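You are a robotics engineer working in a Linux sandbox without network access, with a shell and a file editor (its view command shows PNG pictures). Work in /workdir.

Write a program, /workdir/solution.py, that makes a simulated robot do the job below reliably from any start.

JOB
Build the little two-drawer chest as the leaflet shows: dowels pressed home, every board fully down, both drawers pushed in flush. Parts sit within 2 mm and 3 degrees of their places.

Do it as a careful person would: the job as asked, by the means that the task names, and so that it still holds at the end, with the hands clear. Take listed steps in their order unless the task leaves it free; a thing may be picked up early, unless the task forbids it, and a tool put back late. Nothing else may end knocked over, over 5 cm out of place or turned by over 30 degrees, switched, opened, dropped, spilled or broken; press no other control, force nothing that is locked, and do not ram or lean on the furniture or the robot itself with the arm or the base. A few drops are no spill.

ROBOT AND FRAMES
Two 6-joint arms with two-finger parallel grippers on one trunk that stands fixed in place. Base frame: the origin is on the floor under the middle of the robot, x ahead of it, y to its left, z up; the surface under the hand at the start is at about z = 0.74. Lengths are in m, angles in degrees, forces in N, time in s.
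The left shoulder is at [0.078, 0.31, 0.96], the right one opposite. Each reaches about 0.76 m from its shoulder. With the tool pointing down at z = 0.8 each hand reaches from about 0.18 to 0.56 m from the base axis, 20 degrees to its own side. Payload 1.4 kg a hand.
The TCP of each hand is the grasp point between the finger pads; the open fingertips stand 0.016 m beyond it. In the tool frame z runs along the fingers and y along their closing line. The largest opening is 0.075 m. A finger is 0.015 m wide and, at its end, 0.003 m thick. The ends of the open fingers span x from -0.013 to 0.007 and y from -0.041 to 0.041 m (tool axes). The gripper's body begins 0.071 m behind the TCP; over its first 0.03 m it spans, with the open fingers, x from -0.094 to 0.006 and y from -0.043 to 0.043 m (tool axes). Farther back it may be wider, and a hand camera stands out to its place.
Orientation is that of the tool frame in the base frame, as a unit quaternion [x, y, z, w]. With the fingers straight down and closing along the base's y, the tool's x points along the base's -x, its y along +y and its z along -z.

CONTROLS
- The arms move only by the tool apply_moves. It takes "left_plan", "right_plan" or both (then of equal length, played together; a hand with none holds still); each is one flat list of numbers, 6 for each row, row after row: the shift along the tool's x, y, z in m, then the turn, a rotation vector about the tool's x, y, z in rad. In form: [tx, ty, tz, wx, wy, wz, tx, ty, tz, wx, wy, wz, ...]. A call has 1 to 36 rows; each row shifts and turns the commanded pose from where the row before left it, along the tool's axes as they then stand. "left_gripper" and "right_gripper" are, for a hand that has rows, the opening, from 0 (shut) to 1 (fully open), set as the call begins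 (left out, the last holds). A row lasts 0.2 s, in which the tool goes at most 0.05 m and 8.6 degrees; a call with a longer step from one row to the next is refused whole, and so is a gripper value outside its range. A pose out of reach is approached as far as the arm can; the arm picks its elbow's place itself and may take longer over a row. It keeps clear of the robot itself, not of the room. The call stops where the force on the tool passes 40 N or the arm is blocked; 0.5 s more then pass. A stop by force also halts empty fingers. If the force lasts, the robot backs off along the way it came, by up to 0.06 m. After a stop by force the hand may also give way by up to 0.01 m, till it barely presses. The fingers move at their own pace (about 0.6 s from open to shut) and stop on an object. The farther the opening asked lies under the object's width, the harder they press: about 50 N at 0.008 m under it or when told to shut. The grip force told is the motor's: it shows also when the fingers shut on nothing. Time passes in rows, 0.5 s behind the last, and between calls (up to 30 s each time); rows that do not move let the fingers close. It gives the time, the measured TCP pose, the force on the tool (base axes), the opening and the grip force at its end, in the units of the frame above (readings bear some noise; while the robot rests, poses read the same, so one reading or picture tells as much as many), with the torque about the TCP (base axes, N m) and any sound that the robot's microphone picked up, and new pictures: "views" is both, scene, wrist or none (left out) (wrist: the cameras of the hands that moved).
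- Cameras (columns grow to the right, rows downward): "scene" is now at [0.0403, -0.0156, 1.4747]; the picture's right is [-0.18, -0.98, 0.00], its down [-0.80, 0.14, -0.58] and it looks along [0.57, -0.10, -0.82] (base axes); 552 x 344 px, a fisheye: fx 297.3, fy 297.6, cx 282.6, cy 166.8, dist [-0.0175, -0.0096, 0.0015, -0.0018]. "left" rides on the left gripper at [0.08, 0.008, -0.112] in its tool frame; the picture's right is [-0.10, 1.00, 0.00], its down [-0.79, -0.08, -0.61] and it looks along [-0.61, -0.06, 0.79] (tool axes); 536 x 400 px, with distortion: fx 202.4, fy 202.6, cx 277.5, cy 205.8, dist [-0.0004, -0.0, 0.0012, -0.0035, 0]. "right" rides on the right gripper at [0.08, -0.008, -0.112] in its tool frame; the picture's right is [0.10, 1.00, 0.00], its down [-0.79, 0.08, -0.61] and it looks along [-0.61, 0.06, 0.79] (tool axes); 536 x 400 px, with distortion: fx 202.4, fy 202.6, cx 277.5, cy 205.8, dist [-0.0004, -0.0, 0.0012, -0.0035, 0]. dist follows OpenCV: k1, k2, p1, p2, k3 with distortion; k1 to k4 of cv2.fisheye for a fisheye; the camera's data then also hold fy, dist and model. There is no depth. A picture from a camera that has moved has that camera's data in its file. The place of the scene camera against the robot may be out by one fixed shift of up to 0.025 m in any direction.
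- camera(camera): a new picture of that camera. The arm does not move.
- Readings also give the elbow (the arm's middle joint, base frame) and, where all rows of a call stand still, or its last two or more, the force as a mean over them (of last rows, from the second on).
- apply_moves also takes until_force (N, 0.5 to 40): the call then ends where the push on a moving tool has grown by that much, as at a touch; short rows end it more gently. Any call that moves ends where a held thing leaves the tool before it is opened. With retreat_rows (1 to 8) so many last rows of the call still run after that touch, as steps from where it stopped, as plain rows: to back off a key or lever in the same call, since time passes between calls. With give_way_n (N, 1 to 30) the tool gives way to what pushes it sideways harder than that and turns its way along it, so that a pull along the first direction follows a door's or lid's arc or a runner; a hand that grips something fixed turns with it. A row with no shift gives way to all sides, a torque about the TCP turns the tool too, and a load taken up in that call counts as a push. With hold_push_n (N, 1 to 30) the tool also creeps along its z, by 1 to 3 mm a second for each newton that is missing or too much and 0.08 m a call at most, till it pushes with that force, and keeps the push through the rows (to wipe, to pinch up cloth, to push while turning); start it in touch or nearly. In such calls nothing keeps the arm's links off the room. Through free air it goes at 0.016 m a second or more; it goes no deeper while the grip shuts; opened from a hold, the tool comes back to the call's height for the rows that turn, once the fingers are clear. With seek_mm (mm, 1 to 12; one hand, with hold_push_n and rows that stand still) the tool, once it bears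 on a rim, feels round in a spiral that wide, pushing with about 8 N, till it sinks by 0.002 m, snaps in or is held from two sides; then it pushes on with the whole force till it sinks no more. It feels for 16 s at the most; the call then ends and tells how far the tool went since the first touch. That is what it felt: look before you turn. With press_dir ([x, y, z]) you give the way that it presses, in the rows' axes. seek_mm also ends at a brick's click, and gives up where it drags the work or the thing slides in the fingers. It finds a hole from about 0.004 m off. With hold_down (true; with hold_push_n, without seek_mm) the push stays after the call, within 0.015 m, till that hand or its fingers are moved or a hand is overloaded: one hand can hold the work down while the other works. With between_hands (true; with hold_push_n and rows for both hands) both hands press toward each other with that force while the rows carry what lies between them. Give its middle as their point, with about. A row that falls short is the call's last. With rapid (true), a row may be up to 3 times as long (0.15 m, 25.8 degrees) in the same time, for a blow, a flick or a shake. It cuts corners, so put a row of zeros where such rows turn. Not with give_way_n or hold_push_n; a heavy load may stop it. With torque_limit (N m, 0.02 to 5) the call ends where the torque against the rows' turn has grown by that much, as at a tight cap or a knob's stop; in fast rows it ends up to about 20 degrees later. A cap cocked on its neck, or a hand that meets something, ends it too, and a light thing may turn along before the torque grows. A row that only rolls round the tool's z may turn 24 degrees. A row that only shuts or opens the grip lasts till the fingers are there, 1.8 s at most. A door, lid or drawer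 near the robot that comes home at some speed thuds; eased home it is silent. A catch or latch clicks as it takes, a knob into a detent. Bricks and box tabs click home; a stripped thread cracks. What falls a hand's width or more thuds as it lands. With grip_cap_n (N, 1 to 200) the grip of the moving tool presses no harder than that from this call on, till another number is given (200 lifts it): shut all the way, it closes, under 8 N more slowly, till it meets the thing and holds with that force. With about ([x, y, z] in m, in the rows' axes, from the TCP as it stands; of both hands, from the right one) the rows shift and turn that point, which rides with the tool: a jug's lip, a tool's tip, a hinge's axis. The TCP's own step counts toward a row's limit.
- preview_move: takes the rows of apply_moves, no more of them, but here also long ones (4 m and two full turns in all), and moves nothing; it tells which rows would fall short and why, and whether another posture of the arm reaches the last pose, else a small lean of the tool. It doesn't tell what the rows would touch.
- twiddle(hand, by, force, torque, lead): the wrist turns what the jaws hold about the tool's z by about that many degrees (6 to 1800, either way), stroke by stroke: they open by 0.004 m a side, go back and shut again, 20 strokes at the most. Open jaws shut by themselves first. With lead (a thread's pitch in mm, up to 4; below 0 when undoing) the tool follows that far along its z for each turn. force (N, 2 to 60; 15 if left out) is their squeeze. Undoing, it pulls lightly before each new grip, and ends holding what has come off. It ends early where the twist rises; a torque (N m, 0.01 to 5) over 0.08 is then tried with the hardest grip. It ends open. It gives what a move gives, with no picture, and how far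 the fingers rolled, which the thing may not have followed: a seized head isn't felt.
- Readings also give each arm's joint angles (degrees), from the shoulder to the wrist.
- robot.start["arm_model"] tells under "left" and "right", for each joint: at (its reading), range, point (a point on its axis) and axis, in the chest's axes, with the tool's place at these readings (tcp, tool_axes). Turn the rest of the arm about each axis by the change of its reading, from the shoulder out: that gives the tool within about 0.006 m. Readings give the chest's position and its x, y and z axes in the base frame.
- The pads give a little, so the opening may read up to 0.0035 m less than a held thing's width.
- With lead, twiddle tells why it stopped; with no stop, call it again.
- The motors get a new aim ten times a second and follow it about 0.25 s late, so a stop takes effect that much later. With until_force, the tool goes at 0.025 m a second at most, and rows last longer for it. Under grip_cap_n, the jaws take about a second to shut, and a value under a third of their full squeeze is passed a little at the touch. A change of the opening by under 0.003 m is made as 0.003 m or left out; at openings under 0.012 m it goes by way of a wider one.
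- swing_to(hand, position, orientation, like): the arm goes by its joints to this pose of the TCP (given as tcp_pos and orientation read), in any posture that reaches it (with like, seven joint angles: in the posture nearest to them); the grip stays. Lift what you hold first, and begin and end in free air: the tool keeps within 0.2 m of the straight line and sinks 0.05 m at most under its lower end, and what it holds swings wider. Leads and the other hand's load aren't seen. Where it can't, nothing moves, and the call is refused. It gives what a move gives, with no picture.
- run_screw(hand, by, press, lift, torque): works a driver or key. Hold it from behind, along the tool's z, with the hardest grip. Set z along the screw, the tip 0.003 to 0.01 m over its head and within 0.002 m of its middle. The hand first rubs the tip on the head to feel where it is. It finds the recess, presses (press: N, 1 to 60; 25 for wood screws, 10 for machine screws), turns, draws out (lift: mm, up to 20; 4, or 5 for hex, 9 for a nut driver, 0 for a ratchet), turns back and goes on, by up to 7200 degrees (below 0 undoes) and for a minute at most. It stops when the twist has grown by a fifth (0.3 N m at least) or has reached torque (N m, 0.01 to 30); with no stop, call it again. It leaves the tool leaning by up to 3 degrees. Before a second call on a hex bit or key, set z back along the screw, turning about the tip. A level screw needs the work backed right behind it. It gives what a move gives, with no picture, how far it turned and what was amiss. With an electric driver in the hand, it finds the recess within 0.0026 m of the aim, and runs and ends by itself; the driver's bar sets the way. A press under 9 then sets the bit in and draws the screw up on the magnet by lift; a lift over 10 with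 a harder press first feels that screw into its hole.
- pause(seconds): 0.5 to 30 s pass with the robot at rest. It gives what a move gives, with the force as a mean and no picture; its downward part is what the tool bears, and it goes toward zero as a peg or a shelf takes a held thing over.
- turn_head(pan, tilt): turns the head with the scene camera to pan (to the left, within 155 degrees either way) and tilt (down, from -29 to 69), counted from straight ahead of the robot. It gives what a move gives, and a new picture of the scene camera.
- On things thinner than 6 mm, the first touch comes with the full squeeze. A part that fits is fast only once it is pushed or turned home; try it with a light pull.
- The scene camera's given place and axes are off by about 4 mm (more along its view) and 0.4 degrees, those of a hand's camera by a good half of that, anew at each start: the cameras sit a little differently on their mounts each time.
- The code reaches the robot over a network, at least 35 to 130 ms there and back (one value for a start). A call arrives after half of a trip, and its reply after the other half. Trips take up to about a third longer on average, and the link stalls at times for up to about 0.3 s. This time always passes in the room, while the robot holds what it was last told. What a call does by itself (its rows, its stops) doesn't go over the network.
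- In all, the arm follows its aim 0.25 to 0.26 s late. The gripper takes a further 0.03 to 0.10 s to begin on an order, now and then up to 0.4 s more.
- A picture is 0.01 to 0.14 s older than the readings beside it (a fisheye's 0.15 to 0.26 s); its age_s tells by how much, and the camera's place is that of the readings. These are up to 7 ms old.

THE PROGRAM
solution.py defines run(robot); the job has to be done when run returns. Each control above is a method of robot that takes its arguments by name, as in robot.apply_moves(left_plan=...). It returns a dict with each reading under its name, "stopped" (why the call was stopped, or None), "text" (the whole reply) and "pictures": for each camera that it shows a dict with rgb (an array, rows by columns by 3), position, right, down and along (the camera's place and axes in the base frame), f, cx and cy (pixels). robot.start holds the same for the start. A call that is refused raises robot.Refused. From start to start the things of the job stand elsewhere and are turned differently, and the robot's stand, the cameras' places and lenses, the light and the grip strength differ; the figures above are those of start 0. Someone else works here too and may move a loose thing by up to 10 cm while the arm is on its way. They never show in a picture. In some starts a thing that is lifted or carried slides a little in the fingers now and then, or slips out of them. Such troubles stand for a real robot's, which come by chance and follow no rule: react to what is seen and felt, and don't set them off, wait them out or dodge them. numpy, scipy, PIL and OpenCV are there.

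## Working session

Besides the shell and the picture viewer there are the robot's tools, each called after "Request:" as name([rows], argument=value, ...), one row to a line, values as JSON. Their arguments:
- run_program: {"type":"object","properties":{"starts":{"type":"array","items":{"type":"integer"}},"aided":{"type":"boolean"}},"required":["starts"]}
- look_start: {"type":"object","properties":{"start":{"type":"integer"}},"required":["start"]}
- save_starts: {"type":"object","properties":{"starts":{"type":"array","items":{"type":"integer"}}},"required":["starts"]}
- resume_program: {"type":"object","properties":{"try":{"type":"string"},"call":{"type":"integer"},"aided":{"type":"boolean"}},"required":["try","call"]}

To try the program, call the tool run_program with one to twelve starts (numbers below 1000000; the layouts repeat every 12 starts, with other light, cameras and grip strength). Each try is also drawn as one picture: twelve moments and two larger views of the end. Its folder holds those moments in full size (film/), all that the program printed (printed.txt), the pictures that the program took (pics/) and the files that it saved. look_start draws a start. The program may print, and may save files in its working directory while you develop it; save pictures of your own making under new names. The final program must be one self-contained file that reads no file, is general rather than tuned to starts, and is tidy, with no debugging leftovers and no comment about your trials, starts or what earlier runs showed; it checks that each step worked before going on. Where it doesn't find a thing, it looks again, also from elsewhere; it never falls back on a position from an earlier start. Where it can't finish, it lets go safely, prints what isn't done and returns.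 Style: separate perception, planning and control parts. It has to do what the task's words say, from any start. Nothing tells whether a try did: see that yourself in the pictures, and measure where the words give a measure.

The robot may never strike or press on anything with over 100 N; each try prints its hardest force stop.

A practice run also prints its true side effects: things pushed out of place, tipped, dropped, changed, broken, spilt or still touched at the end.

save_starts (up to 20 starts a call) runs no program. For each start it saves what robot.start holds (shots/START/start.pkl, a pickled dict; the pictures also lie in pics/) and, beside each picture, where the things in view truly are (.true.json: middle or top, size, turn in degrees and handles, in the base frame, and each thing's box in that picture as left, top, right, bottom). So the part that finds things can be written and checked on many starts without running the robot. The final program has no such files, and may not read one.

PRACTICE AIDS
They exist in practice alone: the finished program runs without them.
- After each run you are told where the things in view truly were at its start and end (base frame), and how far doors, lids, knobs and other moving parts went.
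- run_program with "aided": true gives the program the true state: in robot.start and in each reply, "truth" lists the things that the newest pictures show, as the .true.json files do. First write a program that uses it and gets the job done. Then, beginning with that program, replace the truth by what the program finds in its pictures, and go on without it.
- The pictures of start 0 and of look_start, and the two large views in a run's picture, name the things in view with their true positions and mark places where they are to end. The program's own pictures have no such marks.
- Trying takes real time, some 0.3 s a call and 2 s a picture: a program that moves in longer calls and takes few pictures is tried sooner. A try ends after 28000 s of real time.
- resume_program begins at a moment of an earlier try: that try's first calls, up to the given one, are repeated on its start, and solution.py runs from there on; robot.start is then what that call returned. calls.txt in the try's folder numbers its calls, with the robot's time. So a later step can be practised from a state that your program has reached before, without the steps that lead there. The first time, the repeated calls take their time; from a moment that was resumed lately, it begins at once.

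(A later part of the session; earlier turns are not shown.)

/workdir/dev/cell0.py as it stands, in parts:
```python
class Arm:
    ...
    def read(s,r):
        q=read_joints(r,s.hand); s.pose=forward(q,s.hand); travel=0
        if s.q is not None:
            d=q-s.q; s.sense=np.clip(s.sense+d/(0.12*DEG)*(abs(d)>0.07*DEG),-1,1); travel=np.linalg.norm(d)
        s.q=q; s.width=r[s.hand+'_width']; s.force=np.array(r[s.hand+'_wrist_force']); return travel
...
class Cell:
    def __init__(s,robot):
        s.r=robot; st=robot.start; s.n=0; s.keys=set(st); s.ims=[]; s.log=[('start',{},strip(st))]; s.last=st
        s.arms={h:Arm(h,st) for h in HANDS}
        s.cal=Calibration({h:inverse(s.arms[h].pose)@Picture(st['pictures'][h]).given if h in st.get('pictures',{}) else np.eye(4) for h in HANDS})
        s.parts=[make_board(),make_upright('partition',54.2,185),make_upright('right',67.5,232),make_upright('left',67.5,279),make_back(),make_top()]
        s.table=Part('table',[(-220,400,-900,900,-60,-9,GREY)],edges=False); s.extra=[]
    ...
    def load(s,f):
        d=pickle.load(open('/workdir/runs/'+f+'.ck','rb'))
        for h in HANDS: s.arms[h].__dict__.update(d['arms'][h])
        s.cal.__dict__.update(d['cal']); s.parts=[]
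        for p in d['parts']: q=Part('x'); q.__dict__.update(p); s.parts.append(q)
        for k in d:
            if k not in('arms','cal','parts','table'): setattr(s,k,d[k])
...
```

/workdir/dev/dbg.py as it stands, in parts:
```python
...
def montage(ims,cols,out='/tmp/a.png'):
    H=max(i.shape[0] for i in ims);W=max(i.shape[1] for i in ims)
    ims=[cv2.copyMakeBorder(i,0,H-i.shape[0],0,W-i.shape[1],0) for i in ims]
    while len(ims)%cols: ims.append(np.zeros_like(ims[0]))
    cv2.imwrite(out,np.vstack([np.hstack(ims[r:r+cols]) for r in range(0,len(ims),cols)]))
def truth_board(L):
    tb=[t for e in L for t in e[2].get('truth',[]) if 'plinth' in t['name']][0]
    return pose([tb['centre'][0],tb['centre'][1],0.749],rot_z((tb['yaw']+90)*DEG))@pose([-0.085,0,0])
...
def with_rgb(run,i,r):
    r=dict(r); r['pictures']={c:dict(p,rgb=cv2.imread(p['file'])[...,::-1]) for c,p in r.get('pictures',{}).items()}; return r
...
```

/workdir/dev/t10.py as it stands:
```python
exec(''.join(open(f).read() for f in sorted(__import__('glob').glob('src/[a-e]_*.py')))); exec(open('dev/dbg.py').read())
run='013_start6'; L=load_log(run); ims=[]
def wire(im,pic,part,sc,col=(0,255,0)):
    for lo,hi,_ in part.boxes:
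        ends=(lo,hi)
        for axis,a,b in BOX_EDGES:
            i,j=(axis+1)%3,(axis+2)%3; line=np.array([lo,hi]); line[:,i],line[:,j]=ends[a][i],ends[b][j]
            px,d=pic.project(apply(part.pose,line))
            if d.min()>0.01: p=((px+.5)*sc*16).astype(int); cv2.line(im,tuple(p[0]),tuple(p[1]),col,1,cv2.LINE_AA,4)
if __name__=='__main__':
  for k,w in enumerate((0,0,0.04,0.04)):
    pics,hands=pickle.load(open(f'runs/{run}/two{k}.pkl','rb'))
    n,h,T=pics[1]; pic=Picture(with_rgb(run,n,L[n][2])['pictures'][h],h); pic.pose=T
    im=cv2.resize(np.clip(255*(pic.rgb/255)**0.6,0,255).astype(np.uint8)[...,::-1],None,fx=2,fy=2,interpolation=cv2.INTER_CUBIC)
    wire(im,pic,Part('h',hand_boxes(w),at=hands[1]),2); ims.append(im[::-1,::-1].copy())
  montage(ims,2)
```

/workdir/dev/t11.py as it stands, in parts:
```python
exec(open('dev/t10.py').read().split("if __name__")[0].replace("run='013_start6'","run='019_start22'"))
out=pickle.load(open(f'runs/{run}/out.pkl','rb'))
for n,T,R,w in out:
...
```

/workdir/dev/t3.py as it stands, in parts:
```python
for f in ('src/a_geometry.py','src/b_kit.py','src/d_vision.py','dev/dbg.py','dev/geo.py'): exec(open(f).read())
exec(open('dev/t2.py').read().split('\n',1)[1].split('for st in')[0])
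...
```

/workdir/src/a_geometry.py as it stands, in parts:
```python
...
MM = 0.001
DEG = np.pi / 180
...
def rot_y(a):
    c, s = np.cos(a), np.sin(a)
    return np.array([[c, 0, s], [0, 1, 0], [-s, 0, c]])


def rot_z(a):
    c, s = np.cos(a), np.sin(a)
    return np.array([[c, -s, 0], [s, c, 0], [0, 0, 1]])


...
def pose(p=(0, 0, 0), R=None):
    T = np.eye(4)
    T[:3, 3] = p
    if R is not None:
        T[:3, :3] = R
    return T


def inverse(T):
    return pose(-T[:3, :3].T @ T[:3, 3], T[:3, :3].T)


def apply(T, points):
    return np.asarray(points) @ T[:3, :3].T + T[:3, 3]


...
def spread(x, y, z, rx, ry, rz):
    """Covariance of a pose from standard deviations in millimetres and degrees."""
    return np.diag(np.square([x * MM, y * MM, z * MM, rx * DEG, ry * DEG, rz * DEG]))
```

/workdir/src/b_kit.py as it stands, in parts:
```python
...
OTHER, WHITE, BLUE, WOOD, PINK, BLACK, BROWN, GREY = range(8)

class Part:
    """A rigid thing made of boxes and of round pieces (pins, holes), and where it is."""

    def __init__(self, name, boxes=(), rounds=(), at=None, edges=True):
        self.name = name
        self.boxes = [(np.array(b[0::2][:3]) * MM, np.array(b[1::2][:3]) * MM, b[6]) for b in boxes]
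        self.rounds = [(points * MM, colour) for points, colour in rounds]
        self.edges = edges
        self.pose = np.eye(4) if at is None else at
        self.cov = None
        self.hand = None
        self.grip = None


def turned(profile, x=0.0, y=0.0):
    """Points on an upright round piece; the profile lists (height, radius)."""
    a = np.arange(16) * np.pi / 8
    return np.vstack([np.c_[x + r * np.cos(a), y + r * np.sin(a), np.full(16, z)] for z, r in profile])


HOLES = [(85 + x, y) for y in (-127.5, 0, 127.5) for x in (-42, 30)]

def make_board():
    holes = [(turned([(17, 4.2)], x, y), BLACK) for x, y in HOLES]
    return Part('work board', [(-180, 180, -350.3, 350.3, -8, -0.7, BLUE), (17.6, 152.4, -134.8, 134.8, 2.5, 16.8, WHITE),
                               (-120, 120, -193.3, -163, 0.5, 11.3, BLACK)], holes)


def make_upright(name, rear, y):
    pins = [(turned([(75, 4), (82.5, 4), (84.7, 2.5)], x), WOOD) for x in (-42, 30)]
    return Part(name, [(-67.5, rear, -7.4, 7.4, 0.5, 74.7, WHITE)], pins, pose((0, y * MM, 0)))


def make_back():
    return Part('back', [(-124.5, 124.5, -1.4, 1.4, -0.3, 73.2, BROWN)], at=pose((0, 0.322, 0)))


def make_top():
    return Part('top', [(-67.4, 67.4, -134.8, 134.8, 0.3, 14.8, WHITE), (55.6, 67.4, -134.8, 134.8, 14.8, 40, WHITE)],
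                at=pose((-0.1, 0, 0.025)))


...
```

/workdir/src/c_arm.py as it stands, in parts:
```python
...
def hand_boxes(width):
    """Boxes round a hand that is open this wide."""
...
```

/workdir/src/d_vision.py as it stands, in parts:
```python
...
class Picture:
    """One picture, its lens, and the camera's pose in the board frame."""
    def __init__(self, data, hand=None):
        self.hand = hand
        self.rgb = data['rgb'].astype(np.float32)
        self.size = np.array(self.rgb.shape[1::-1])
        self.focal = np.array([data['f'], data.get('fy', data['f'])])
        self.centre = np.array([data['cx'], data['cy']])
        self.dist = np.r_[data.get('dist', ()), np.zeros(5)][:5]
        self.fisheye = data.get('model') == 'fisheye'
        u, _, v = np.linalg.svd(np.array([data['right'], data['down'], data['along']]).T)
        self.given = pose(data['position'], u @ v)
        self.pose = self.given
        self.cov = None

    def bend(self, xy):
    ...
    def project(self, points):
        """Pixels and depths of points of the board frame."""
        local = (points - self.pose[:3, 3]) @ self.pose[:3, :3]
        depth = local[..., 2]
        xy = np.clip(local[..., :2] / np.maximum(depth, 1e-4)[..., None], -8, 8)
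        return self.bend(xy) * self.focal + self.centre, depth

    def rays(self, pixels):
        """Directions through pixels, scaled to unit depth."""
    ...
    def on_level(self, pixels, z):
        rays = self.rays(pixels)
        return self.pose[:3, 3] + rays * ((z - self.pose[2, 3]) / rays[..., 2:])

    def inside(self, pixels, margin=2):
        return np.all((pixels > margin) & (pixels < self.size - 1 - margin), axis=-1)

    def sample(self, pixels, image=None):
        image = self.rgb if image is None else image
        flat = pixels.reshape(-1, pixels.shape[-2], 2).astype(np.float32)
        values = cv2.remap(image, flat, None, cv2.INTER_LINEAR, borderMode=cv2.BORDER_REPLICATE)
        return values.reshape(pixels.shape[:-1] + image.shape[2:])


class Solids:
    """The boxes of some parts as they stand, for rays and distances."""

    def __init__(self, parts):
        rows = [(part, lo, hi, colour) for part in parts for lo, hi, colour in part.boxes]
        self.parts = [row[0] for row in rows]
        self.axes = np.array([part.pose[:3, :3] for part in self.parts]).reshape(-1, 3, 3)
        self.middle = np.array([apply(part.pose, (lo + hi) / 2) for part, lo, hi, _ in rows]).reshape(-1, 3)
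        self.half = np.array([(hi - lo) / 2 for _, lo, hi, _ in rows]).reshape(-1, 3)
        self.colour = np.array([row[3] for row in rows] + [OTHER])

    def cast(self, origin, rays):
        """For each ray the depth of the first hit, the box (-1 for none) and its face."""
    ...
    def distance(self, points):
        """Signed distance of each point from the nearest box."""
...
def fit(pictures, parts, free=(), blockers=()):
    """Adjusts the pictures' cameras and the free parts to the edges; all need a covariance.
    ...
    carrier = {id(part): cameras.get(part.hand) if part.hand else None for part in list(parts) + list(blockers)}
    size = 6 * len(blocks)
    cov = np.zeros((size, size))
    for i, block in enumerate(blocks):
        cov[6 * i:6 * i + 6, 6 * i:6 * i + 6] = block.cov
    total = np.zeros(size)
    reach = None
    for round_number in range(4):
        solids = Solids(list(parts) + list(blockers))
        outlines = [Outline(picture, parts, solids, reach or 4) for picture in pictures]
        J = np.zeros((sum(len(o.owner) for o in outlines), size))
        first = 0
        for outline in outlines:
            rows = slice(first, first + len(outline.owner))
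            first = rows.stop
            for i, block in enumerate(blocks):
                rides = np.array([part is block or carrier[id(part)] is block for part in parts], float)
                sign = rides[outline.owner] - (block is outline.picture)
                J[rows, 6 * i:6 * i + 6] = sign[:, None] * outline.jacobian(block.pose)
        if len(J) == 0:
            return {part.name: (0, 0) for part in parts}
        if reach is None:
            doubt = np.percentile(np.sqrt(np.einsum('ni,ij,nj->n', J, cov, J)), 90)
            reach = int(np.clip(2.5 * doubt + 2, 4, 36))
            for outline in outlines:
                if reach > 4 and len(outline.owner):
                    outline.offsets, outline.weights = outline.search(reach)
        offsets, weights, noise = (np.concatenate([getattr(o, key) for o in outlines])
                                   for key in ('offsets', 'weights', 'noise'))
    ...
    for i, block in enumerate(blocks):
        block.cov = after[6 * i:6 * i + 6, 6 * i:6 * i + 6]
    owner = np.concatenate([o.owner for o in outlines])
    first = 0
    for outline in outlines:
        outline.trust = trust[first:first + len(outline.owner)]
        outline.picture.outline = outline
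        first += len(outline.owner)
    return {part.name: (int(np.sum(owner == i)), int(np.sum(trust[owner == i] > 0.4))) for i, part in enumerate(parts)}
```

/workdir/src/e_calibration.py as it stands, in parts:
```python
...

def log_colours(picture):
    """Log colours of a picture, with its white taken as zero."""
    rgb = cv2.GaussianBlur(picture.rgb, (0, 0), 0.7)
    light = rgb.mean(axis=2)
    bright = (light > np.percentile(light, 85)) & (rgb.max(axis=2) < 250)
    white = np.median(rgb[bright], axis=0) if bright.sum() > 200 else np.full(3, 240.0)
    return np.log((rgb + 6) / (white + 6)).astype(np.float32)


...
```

View /tmp/a.png

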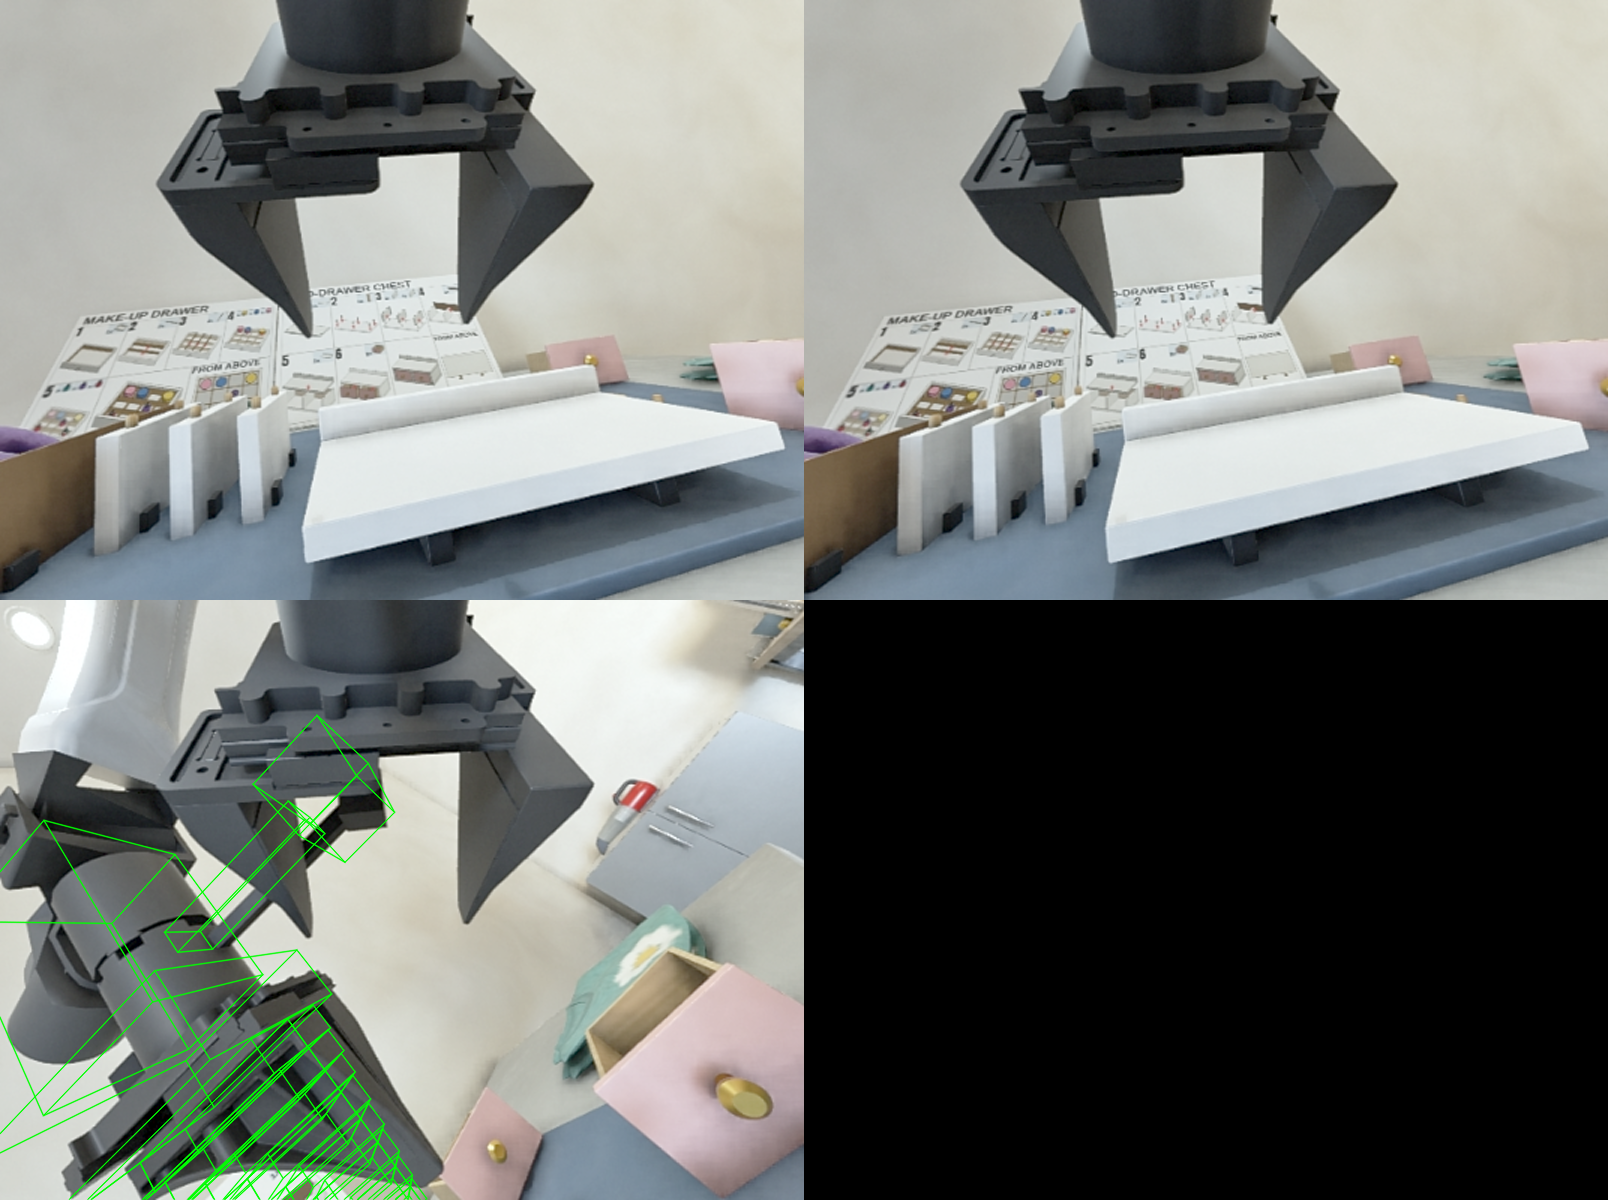

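```bash
cd /workdir; cat > dev/t12.py <<'E'
exec(open('dev/t10.py').read().split("if __name__")[0].replace("run='013_start6'","run='019_start22'"))
out=pickle.load(open(f'runs/{run}/out.pkl','rb'))
n,T,R,w=out[0]
pic=Picture(with_rgb(run,n,L[n][2])['pictures']['left'],'left'); pic.pose=T
parts=[make_board(),make_upright('partition',54.2,185),make_upright('right',67.5,232),make_upright('left',67.5,279),make_back(),make_top()]
pic.cov=spread(3,3,3,1,1,1); print(fit([pic],parts), pic.pose[:3,3])
def px(x,y): return np.array([535.5-(x+.5)/1.5+0.0,399.5-(y+.5)/1.5])
for name,x,y,z in (('railL front left foot',428,564,0),('railL front right foot',453,561,0),('railR left foot',661,506,0),('railR right',681,503,0),('clip left side',141,531,0),('  far',159,524,0),('clip right side',211,518,0),('  far',222,512,0),('clip part',275,505,0),(' far',283,501,0),('clip part 2',291,466,0),('back clip',6,590,0),('  far',37,574,0)):
    print(name,(pic.on_level(px(x,y),z)*1e3).round(1))
sc=3
im=cv2.resize(np.clip(255*(pic.rgb/255)**0.6,0,255).astype(np.uint8)[...,::-1],None,fx=sc,fy=sc,interpolation=cv2.INTER_CUBIC)
im=im[::-1,::-1].copy(); cv2.imwrite('/tmp/a.png',im[720:1200])
E
python3 dev/t12.py
```

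```text
{'work board': (28, 27), 'partition': (31, 25), 'right': (31, 28), 'left': (32, 28), 'back': (20, 18), 'top': (82, 80)} [-0.3223  0.1093  0.1154]
railL front left foot [-147.3   77.2    0. ]
railL front right foot [-149.6   64.4    0. ]
railR left foot [-148.5  -64.6    0. ]
railR right [-150.1  -76.6    0. ]
clip left side [-44.3 271.1   0. ]
  far [-38.8 261.7   0. ]
clip right side [-46.4 221.3   0. ]
  far [-40.1 215.6   0. ]
clip part [-46.6 173.9   0. ]
 far [-42.5 168.5   0. ]
clip part 2 [ 34.1 174.2   0. ]
back clip [-84.9 320.    0. ]
  far [-74.3 313.1   0. ]
```

View /tmp/a.png

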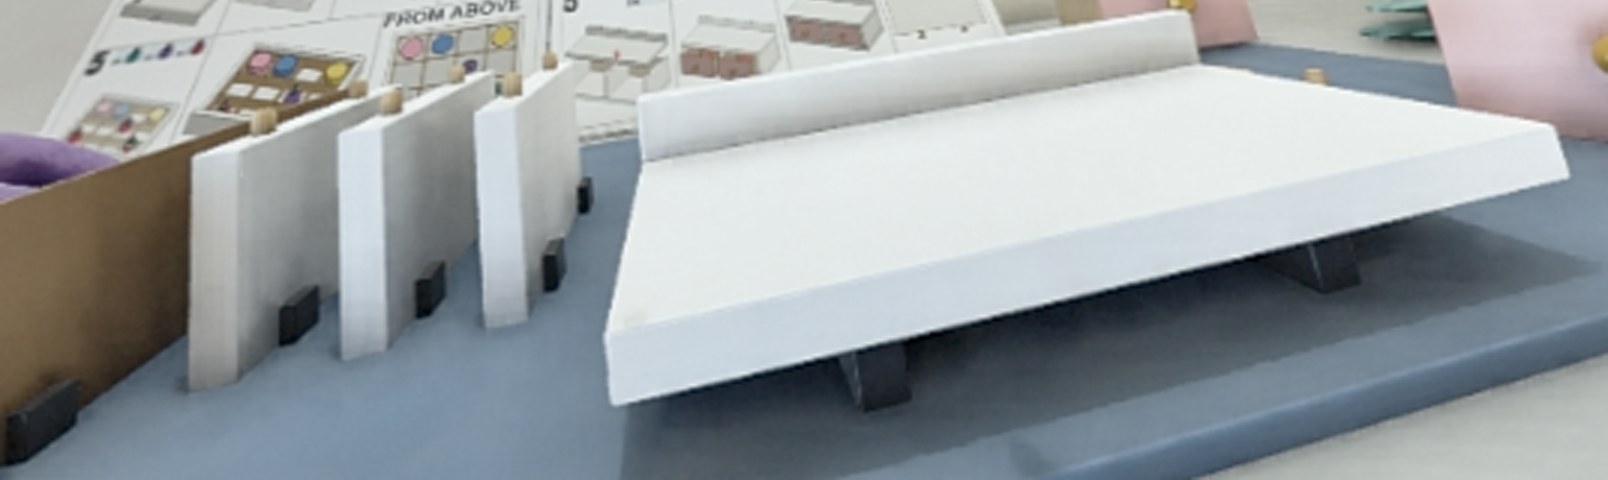

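```bash
cd /workdir
python3 - <<'E'
s=open('src/b_kit.py').read()
a=s.index('class Part'); b=s.index('def turned')
s=s[:a]+'''class Part:
    """A rigid thing, and where it is.

    Its outline comes from boxes and from round pieces (pins, holes); the bulk lists further
    boxes that only take up room.  A held part has a hand, and a pose in that hand's tool frame.
    """

    def __init__(self, name, boxes=(), rounds=(), bulk=(), at=None, edges=True):
        self.name = name
        self.boxes, self.bulk = ([(np.array(b[0:6:2]) * MM, np.array(b[1:6:2]) * MM, b[6]) for b in group]
                                 for group in (boxes, bulk))
        self.rounds = [(points * MM, colour) for points, colour in rounds]
        self.edges = edges
        self.pose = np.eye(4) if at is None else at
        self.cov = None
        self.hand = None
        self.grip = None
        self.home = False


'''+s[b:]
a=s.index('HOLES =')
s=s[:a]+'''PEGS = (-42, 30)
PLINTH_X, PLINTH_TOP = 85, 17
HOLES = [(PLINTH_X + x, y) for y in (-127.5, 0, 127.5) for x in PEGS]
HOLDER_Y = -178
HOLDER_HOLES = [(x, HOLDER_Y) for x in (-100, -60, -20, 20, 60, 100)]
UPRIGHTS = {'partition': (54.2, 185, 0), 'right side': (67.5, 232, -127.5), 'left side': (67.5, 279, 127.5)}
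BACK_Y = 322
TABLE = -9


def make_board():
    """The work board with all that is fixed to it: the plinth, a dowel holder, rails and clips."""
    holes = [(turned([(PLINTH_TOP, 4.2)], x, y), BLACK) for x, y in HOLES]
    rails = [(-150, -50, y - 6, y + 6, 0, 25, BLACK) for y in (-70, 70)]
    racks = [(y, 40, 8) for _, y, _ in UPRIGHTS.values()] + [(BACK_Y, 75, 2)]
    clips = [(a * x - 8, a * x + 8, y + b * (half + 2) - 2, y + b * (half + 2) + 2, 0, 16, BLACK)
             for y, x, half in racks for a in (-1, 1) for b in (-1, 1)]
    boxes = [(-180, 180, -350.3, 350.3, -8, -0.7, BLUE), (17.6, 152.4, -134.8, 134.8, 2.5, 16.8, WHITE),
             (-120, 120, -193.3, -163, 0.5, 11.3, BLACK)]
    return Part('work board', boxes, holes, rails + clips)


def make_upright(name):
    rear, y, _ = UPRIGHTS[name]
    pins = [(turned([(75, 4), (82.5, 4), (84.7, 2.5)], x), WOOD) for x in PEGS]
    return Part(name, [(-67.5, rear, -7.4, 7.4, 0.5, 74.7, WHITE)], pins,
                [(x - 4, x + 4, -4, 4, 75, 85, WOOD) for x in PEGS], pose((0, y * MM, 0)))


def make_back():
    return Part('back', [(-124.5, 124.5, -1.4, 1.4, -0.3, 73.2, BROWN)], at=pose((0, BACK_Y * MM, 0)))


def make_top():
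    return Part('top', [(-67.4, 67.4, -134.8, 134.8, 0.3, 14.8, WHITE), (55.6, 67.4, -134.8, 134.8, 14.8, 40, WHITE)],
                at=pose((-0.1, 0, 0.025)))


def make_drawer(at):
    """A drawer; its frame is at the middle of the front's lower edge, with x toward the back."""
    boxes = [(0, 7.8, -55.2, 55.2, 0.5, 73, PINK), (7.8, 119, -50.3, -44.8, 0, 63, WOOD),
             (7.8, 119, 44.8, 50.3, 0, 63, WOOD), (114, 119, -44.8, 44.8, 0, 63, WOOD), (7.8, 114, -44.8, 44.8, 0, 4.5, WOOD)]
    knob = turned([(-20, 5), (-17, 8), (-13, 8)])[:, ::-1] + [0, 0, 36.5]
    return Part('drawer', boxes, [(knob, WOOD)], [(-20, 0, -8, 8, 28.5, 44.5, WOOD)], at)


def make_dowel(at):
    """A dowel; its frame is in its middle, with z along it."""
    shape = turned([(-15, 2.6), (-13.3, 4), (13.3, 4), (15, 2.6)])
    return Part('dowel', rounds=[(shape, WOOD)], bulk=[(-3.8, 3.8, -3.8, 3.8, -15, 15, WOOD)], at=at)
'''
open('src/b_kit.py','w').write(s)
s=open('src/d_vision.py').read()
s=s.replace('''    def __init__(self, parts):
        rows = [(part, lo, hi, colour) for part in parts for lo, hi, colour in part.boxes]''','''    def __init__(self, parts, bulk=True):
        rows = [(part, lo, hi, colour) for part in parts for lo, hi, colour in part.boxes + part.bulk * bulk]''')
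s=s.replace("solids = Solids(list(parts) + list(blockers))","solids = Solids(list(parts) + list(blockers), bulk=False)")
s=s.replace("return {part.name: (0, 0) for part in parts}","return {part: (0, 0) for part in parts}")
s=s.replace("return {part.name: (int(","return {part: (int(")
open('src/d_vision.py','w').write(s)
E
python3 - <<'E'
import pickle
L=pickle.load(open('/workdir/runs/010_start2/log.pkl','rb'))
for i,e in enumerate(L): print(i,e[0],list(e[2].get('pictures',{})),e[2].get('right_tcp_pos'),len(e[2].get('truth',[])))
E
cat dev/t7.py
```

```text
0 start ['scene', 'right', 'left'] [0.2929, -0.4047, 0.968] 13
1 apply_moves [] [0.2929, -0.4047, 0.968] 14
2 apply_moves [] [0.2753, -0.5266, 0.9696] 14
3 turn_head ['scene'] [0.2762, -0.5281, 0.97] 15
4 apply_moves ['right'] [0.4472, -0.0214, 0.93] 16
5 apply_moves ['right'] [0.5235, -0.0136, 0.9212] 16
6 apply_moves ['right'] [0.5998, -0.0014, 0.9223] 16
7 apply_moves ['right'] [0.4333, 0.0373, 0.9014] 16
8 apply_moves ['right'] [0.3995, 0.0651, 0.8661] 16
9 apply_moves ['right'] [0.5933, -0.0528, 0.9267] 16
for f in sorted(__import__('glob').glob('src/[a-e]_*.py'))+['dev/dbg.py','dev/geo.py']: exec(open(f).read())
table=Part('table',[(-220,400,-900,900,-60,-9,GREY)],edges=False)
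def blk(pic):
    g=Part('g',hand_boxes(0),at=pic.pose@pic.tool,edges=False); g.hand=pic.hand
    return [table,g]
def load010(st):
    L=pickle.load(open(f'runs/010_start{st}/log.pkl','rb')); B=truth_board(L); dr=[]; seen=[]
    for e in L:
        for t in e[2].get('truth',[]):
            if 'drawer' in t['name'] and not any(np.linalg.norm(np.subtract(t['centre'],c))<0.02 for c in seen):
                seen.append(t['centre']); d=make_drawer('drawer%d'%len(dr)); d.pose=inverse(B)@pose(t['centre'],rot_z((t['yaw']+90)*DEG))@pose([-0.0495,0,-0.0365]); dr.append(d)
    parts=[make_board(),make_upright('partition',54.2,185),make_upright('right',67.5,232),make_upright('left',67.5,279),make_back(),make_top()]+dr
    pics=[]
    for n,k,r in L[1:]:
        for h,d in r.get('pictures',{}).items():
            if h=='scene': continue
            pic=Picture(d,h); pic.tool=inverse(pic.given)@pose(r[h+'_tcp_pos'],Rotation.from_quat(r[h+'_orientation']).as_matrix())
            pic.pose=inverse(B)@pic.given; pic.cov=spread(10,10,10,3,3,3); q=fit([pic],parts,blockers=blk(pic))['work board']
            if q[1]>0.6*q[0]: pics.append(pic)
    return L,B,parts,pics
if __name__=='__main__':
  ims=[]
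  for st in (0,1,6,9):
    L,B,parts,pics=load010(st); print(st,len(pics))
    measure(pics,parts,blk,set(),iters=6,skip=[p.name for p in parts[:6]],shape_prior=1.0)
    ims.append(overlay(pics[-1],2,(130,120,400,280)))
  montage(ims,2)
```

```bash
cd /workdir; python3 - <<'E'
s=open('src/e_calibration.py').read()
a=s.index('def log_colours')
open('src/e_calibration.py','w').write(s[:a].rstrip()+'\n')
rest=s[a:]
open('src/f_search.py','w').write('\n\n'+rest+'''

def ramp(values, low, high):
    return np.clip((values - low) / (high - low), 0, 1)


def likeness(picture):
    """How much each pixel looks like wood (first layer) and like a drawer's pink front (second)."""
    r, g, b = cv2.split(log_colours(picture))
    lit = ramp(r, -2.7, -2.2)
    wood = ramp(r - b, 0.2, 0.42) * ramp(g - b, 0.1, 0.24) * lit
    pink = ramp(r - g, 0.1, 0.2) * ramp(b - g, -0.12, -0.04) * ramp(g - b, -0.36, -0.24) * lit
    return np.dstack([wood, pink])


def sight(picture, points):
    """How well a picture shows each point: 0 if hidden or outside, 1 if near and in the open."""
    if picture.free is None:
        grid = np.stack(np.meshgrid(*(np.arange(0, n, 3) for n in picture.size)), axis=-1)
        depth = picture.solids.cast(picture.pose[:3, 3], picture.rays(grid))[0]
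        picture.free = cv2.erode(np.minimum(depth, 9).astype(np.float32), np.ones((2, 2)))
    pixels, depth = picture.project(points)
    cells = np.clip(np.nan_to_num(pixels / 3 + 1), 0, np.array(picture.free.shape[::-1]) - 1).astype(int)
    seen = picture.inside(pixels, 6) & (depth > 0.04) & (picture.free[cells[..., 1], cells[..., 0]] > depth - 0.002)
    return pixels, seen * np.minimum(1, picture.focal[0] * 0.0009 / np.maximum(depth, 0.01)) ** 2


def plan_view(pictures, points):
    """The likeness at a grid of points, averaged over the pictures that see them, and its weight."""
    total, weight = np.zeros(points.shape[:-1] + (2,), np.float32), np.zeros(points.shape[:-1], np.float32)
    for picture in pictures:
        pixels, seen = sight(picture, points)
        total += picture.sample(pixels, likeness(picture)) * seen[..., None]
        weight += seen
    return total / (weight[..., None] + 1e-3), weight


def stencil(boxes, angle, cell, radius):
    """A mask of rectangles (x0, x1, y0, y1 in millimetres), turned about the middle of the mask."""
    steps = np.arange(-radius, radius + 1) * cell / MM
    x, y = np.meshgrid(steps, steps, indexing='ij')
    u, v = x * np.cos(angle) + y * np.sin(angle), y * np.cos(angle) - x * np.sin(angle)
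    soft = cell / MM / 2
    return np.max([ramp(np.minimum(np.minimum(u - x0, x1 - u), np.minimum(v - y0, y1 - v)), -soft, soft)
                   for x0, x1, y0, y1 in boxes], axis=0).astype(np.float32)


def cover(values, known, mask, usual):
    """Mean of the known values under a mask, at each place; the usual value stands for the rest."""
    share = cv2.filter2D((known * (values - usual)).astype(np.float32), -1, mask / mask.sum())
    return usual + share


def peaks(scores, least, apart, count):
    """Places (turn, row, column) of the best scores, each some cells apart from the better ones."""
    best, found = scores.max(axis=0), []
    while len(found) < count and best.max() > least:
        i, j = np.unravel_index(best.argmax(), best.shape)
        found.append((scores[:, i, j].argmax(), i, j))
        best[max(i - apart, 0):i + apart + 1, max(j - apart, 0):j + apart + 1] = -np.inf
    return found


def field(cell, area):
    """A grid of points over an area (x0, x1, y0, y1) of the board's plane."""
    x, y = np.meshgrid(np.arange(*area[:2], cell), np.arange(*area[2:], cell), indexing='ij')
    return np.stack([x, y, 0 * x], axis=-1)


def ground(parts, points):
    """Height of the highest thing under each point."""
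    height = np.full(points.shape[:-1], TABLE * MM)
    for part in parts:
        local = apply(inverse(part.pose), points * [1, 1, 0] + [0, 0, part.pose[2, 3]])[..., :2]
        for lo, hi, _ in part.boxes:
            over = np.all((local >= lo[:2]) & (local <= hi[:2]), axis=-1)
            height = np.where(over, np.maximum(height, part.pose[2, 3] + hi[2]), height)
    return height


def spot_drawers(pictures, area):
    """Poses at which a drawer may stand, the likeliest first."""
    cell, angles = 0.004, np.arange(0, 360, 6) * DEG
    points = field(cell, area)
    scores = np.zeros((len(angles),) + points.shape[:2], np.float32)
    walls, front = [(12, 119, -51, -44), (12, 119, 44, 51), (112, 119, -44, 44)], [(0, 8, -53, 53)]
    for z in (0.035, 0.058, 0.069):
        like, weight = plan_view(pictures, points + [0, 0, z])
        known = weight > 0.02
        for k, angle in enumerate(angles):
            mask = [stencil(boxes, angle, cell, 36) for boxes in (front, walls, [(-16, -10, -53, 53), (-10, 16, 62, 70),
                                                                                 (-10, 16, -70, -62)])]
            scores[k] += cover(like[..., 1], known, mask[0], 0.3) - 0.5 * cover(like[..., 1], known, mask[2], 0.3)
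            if z < 0.06:
                scores[k] += cover(like[..., 0], known, mask[1], 0.3)
    return [pose(points[i, j], rot_z(angles[k])) for k, i, j in peaks(scores, 2.3, 5, 6)]


def spot_dowels(pictures, parts, area):
    """Poses at which a dowel may stand in the holder or lie on one of the parts or on the table."""
    found = []
    for x, y in HOLDER_HOLES:
        shaft = np.array([[[x, y, z] for z in (19, 22, 25, 28, 30)]]) * MM
        like, weight = plan_view(pictures, shaft)
        if weight.min() > 0.1 and like[..., 0].mean() > 0.5:
            found.append(pose((x * MM, y * MM, 0.018)))
    cell, angles = 0.0015, np.arange(0, 180, 12) * DEG
    points = field(cell, area)
    points[..., 2] = ground(parts, points) + 0.0045
    like, weight = plan_view(pictures, points)
    known = weight > 0.05
    ring = [(-13, 13, 8, 11), (-13, 13, -11, -8), (19, 23, -5, 5), (-23, -19, -5, 5)]
    scores = np.array([cover(like[..., 0], known, stencil([(-13, 13, -2.5, 2.5)], angle, cell, 16), 0.2)
                       - 0.7 * cover(like[..., 0], known, stencil(ring, angle, cell, 16), 0.1) for angle in angles])
    return found + [pose(points[i, j], rot_z(angles[k]) @ rot_y(np.pi / 2)) for k, i, j in peaks(scores, 0.36, 4, 16)]
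''')
s=open('src/d_vision.py').read()
s=s.replace("""        self.pose = self.given
        self.cov = None
""","""        self.pose = self.given
        self.cov = self.solids = self.free = None
""")
open('src/d_vision.py','w').write(s)
E
cat > dev/env.py <<'E'
import glob as _g
for _f in sorted(_g.glob('/workdir/src/[a-z]_*.py'))+['/workdir/dev/dbg.py']: exec(compile(open(_f).read(),_f,'exec'))
E
cat > dev/t13.py <<'E'
exec(open('dev/env.py').read())
table=Part('table',[(-220,400,-900,900,-60,-9,GREY)],edges=False)
def blk(pic):
    g=Part('g',hand_boxes(0),at=pic.pose@pic.tool,edges=False); g.hand=pic.hand
    return [table,g]
def load010(st):
    L=pickle.load(open(f'runs/010_start{st}/log.pkl','rb')); B=truth_board(L); T={}
    for e in L:
        for t in e[2].get('truth',[]):
            if 'drawer' in t['name'] or 'dowel' in t['name']: T[tuple(np.round(t['centre'],2))]=t
    parts=[make_board()]+[make_upright(n) for n in UPRIGHTS]+[make_back(),make_top()]; pics=[]
    for n,k,r in L[1:]:
        for h,d in r.get('pictures',{}).items():
            if h=='scene': continue
            pic=Picture(d,h); pic.tool=inverse(pic.given)@pose(r[h+'_tcp_pos'],Rotation.from_quat(r[h+'_orientation']).as_matrix())
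            pic.pose=inverse(B)@pic.given; pic.cov=spread(10,10,10,3,3,3); q=fit([pic],parts,blockers=blk(pic))[parts[0]]
            if q[1]>0.55*q[0]: pics.append(pic)
    return B,T,parts,pics
def refine(pics,parts,part,cov):
    for p in pics: p.cov=spread(.2,.2,.2,.05,.05,.05); p.keep=p.pose
    part.cov=cov; q=fit(pics,parts+[part],[part],[table])[part]
    for p in pics: p.pose=p.keep
    return q
ims=[]
for st in map(int,sys.argv[1:]):
    B,T,parts,pics=load010(st); t0=time.time()
    for p in pics: p.solids=Solids(parts+blk(p)); p.free=None
    area=(-0.24,0.3,-0.42,0.1); out=[]
    for P in spot_drawers(pics,area):
        d=make_drawer(P)
        if any(np.linalg.norm(apply(P,[.06,0,0])-apply(o.pose,[.06,0,0]))<0.09 for o in parts[6:]): continue
        q=refine(pics,parts,d,spread(6,6,3,2,2,4)); c=apply(B@d.pose,[.0495,0,.0365]); e=min(np.linalg.norm(c-t['centre']) for t in T.values())
        out.append((q,round(float(e)*1e3,1)))
        if q[1]>0.55*q[0]: parts.append(d)
    t1=time.time()
    for p in pics: p.solids=Solids(parts+blk(p)); p.free=None
    o2=[]; n=len(parts)
    for P in spot_dowels(pics,parts,area):
        d=make_dowel(P)
        if len(parts)>n and Solids(parts[n:]).distance(P[None,:3,3])[0]<0.002: continue
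        q=refine(pics,parts,d,spread(1.5,2,3,8,6,1)); c=apply(B@d.pose,[0,0,0]); e=min(np.linalg.norm(c-t['centre']) for t in T.values())
        o2.append((q,round(float(e)*1e3,1)) if e<0.003 else (q,(d.pose[:3,3]*1e3).round().astype(int).tolist()))
        if q[1]>0.55*q[0]: parts.append(d)
    print(st,len(pics),'truth',len(T),out,'\n   ',o2,round(t1-t0,1),round(time.time()-t1,1))
    pts=field(0.0015,area); pts[...,2]=ground(parts[:n],pts)+0.0045; like,w=plan_view(pics,pts)
    ims.append((np.dstack([(w<0.05)*.5,like[...,0],like[...,1]])*255).astype(np.uint8)[::-1,::-1].copy())
montage(ims,4)
E
python3 dev/t13.py 0 1 2 3 4 5 6 7 8 9 10 11
```

```text
0 6 truth 8 [((211, 72), 80.2), ((313, 152), 11.2), ((320, 133), 10.6), ((337, 94), 23.1)] 
    [((36, 32), 2.0), ((64, 51), 0.9), ((50, 36), 1.1), ((22, 10), [-57, -363, -3]), ((22, 0), [-95, -233, 4]), ((97, 61), 0.8), ((18, 9), [-71, -364, -4]), ((26, 11), [-43, -363, -3]), ((21, 10), [-53, -364, -4]), ((79, 49), 1.3), ((81, 53), 1.1), ((18, 0), [-102, -235, 4]), ((20, 0), [-81, -235, 4]), ((18, 0), [-66, -235, 4])] 2.5 2.6
1 6 truth 8 [((322, 219), 3.1)] 
    [((33, 29), 1.5), ((34, 24), 0.5), ((51, 40), 0.7), ((48, 30), 0.3), ((21, 0), [-85, -234, 4]), ((41, 11), [-48, -364, -4]), ((20, 0), [-78, -235, 4]), ((19, 0), [-69, -235, 4]), ((18, 0), [-93, -235, 4]), ((18, 0), [-52, -235, 4]), ((18, 0), [-60, -235, 4]), ((17, 0), [-46, -235, 4]), ((16, 2), [-4, -235, 4])] 1.6 2.8
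2 6 truth 7 [((291, 207), 0.3)] 
    [((36, 36), 1.7), ((33, 27), 0.5), ((66, 45), 0.5), ((57, 51), 2.3), ((28, 8), [-165, -227, 4]), ((41, 25), [62, -328, 67]), ((26, 3), [-156, -228, 4]), ((81, 23), [89, -233, 64]), ((83, 26), [81, -233, 65]), ((79, 20), [73, -233, 64]), ((20, 3), [-157, -240, 4]), ((22, 9), [-152, -224, 4]), ((4, 4), [151, -361, -4]), ((56, 38), [136, -329, 66])] 1.5 3.1
3 5 truth 8 [((174, 42), 46.2), ((116, 32), 66.3), ((203, 58), 40.3), ((182, 96), 15.1)] 
    [((51, 44), 0.9), ((35, 31), 1.5), ((36, 31), 0.8), ((47, 43), 1.0), ((47, 43), 1.2), ((69, 57), 2.2), ((20, 5), [46, -287, 4]), ((14, 7), [32, -374, -4]), ((14, 3), [16, -362, -5]), ((48, 13), [203, -241, -3])] 2.0 1.8
4 6 truth 8 [((350, 219), 2.9)] 
    [((45, 41), 1.9), ((52, 39), 2.1), ((64, 38), 1.7), ((22, 13), [-6, -324, 3]), ((42, 30), [-29, -244, 4]), ((60, 38), 1.5), ((13, 3), [-98, -382, -5]), ((23, 10), [-84, -389, -4]), ((37, 23), [-24, -263, 4]), ((20, 7), [-16, -281, 2])] 1.5 2.8
5 6 truth 8 [((247, 178), 1.6)] 
    [((22, 19), 0.9), ((86, 68), 1.3), ((23, 23), 0.9), ((62, 41), 1.4), ((68, 39), 1.2), ((57, 28), [96, -280, 69]), ((53, 31), [144, -281, 68]), ((41, 22), [80, -374, 67]), ((21, 9), [-64, -359, -5]), ((23, 13), [155, -281, 3]), ((60, 29), [111, -282, 68]), ((65, 29), [99, -280, 68]), ((42, 23), [86, -280, 67]), ((26, 2), [-145, -235, 4])] 1.3 3.3
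6 6 truth 8 [((199, 126), 1.6)] 
    [((31, 22), 0.5), ((43, 26), 1.5), ((54, 50), 0.5), ((63, 49), 0.7), ((62, 23), [68, -230, 71]), ((65, 20), [77, -230, 69]), ((49, 41), 0.8), ((22, 0), [-65, -241, 4]), ((60, 23), [84, -229, 68]), ((35, 19), [64, -330, 65]), ((17, 6), [-45, -243, 4]), ((51, 14), [58, -230, 71])] 1.4 2.8
7 6 truth 8 [((310, 235), 1.6)] 
    [((51, 40), 0.6), ((60, 40), 1.5), ((57, 29), 1.8), ((27, 13), [-69, -363, -4]), ((14, 10), [63, -299, 4]), ((71, 53), 0.9), ((28, 2), [-134, -229, 4]), ((33, 29), 1.0), ((16, 9), [-77, -364, -4]), ((34, 20), [60, -290, 67]), ((46, 25), [72, -309, 66]), ((38, 35), [147, -241, 63]), ((50, 39), [100, -353, 70])] 1.4 3.1
8 6 truth 8 [((257, 142), 3.8)] 
    [((27, 22), 0.5), ((20, 19), 1.3), ((53, 40), 0.9), ((56, 39), 1.8), ((70, 40), 0.9), ((15, 9), 1.2), ((29, 6), [10, -363, -4]), ((16, 6), [87, -249, 11]), ((20, 0), [-64, -235, 4])] 1.5 2.5
9 6 truth 8 [((242, 176), 1.3)] 
    [((48, 42), 0.5), ((52, 41), 0.1), ((54, 46), 1.0), ((48, 39), 0.6), ((54, 41), 0.6), ((70, 55), 0.6), ((35, 9), [-50, -364, -4]), ((22, 0), [-87, -234, 4]), ((78, 40), [37, -240, 70]), ((80, 46), [24, -249, 68]), ((46, 12), [-39, -364, -4]), ((21, 0), [-79, -234, 4])] 1.4 2.8
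10 6 truth 8 [((181, 155), 0.5)] 
    [((26, 26), 0.3), ((15, 15), 0.6), ((68, 62), 0.8), ((59, 40), 0.1), ((11, 10), 0.6), ((33, 30), 2.0), ((53, 42), [183, -246, 71]), ((26, 4), [-36, -373, -3]), ((47, 36), [203, -252, 73]), ((20, 1), [-68, -260, 4]), ((29, 7), [-34, -382, -6]), ((31, 22), [161, -337, 70]), ((2, 2), [258, -381, -5])] 1.4 2.6
11 6 truth 8 [((224, 156), 0.6)] 
    [((26, 3), [-58, -178, 19]), ((24, 0), [-20, -178, 18]), ((51, 45), 0.5), ((83, 75), 0.2), ((58, 37), 0.4), ((63, 50), 0.4), ((54, 31), 0.5), ((61, 52), 0.8), ((17, 4), [-77, -279, 4]), ((5, 4), [118, -401, -5]), ((47, 23), [66, -357, 65]), ((44, 23), [86, -264, 65]), ((4, 4), [156, -408, -5])] 1.4 2.5
```

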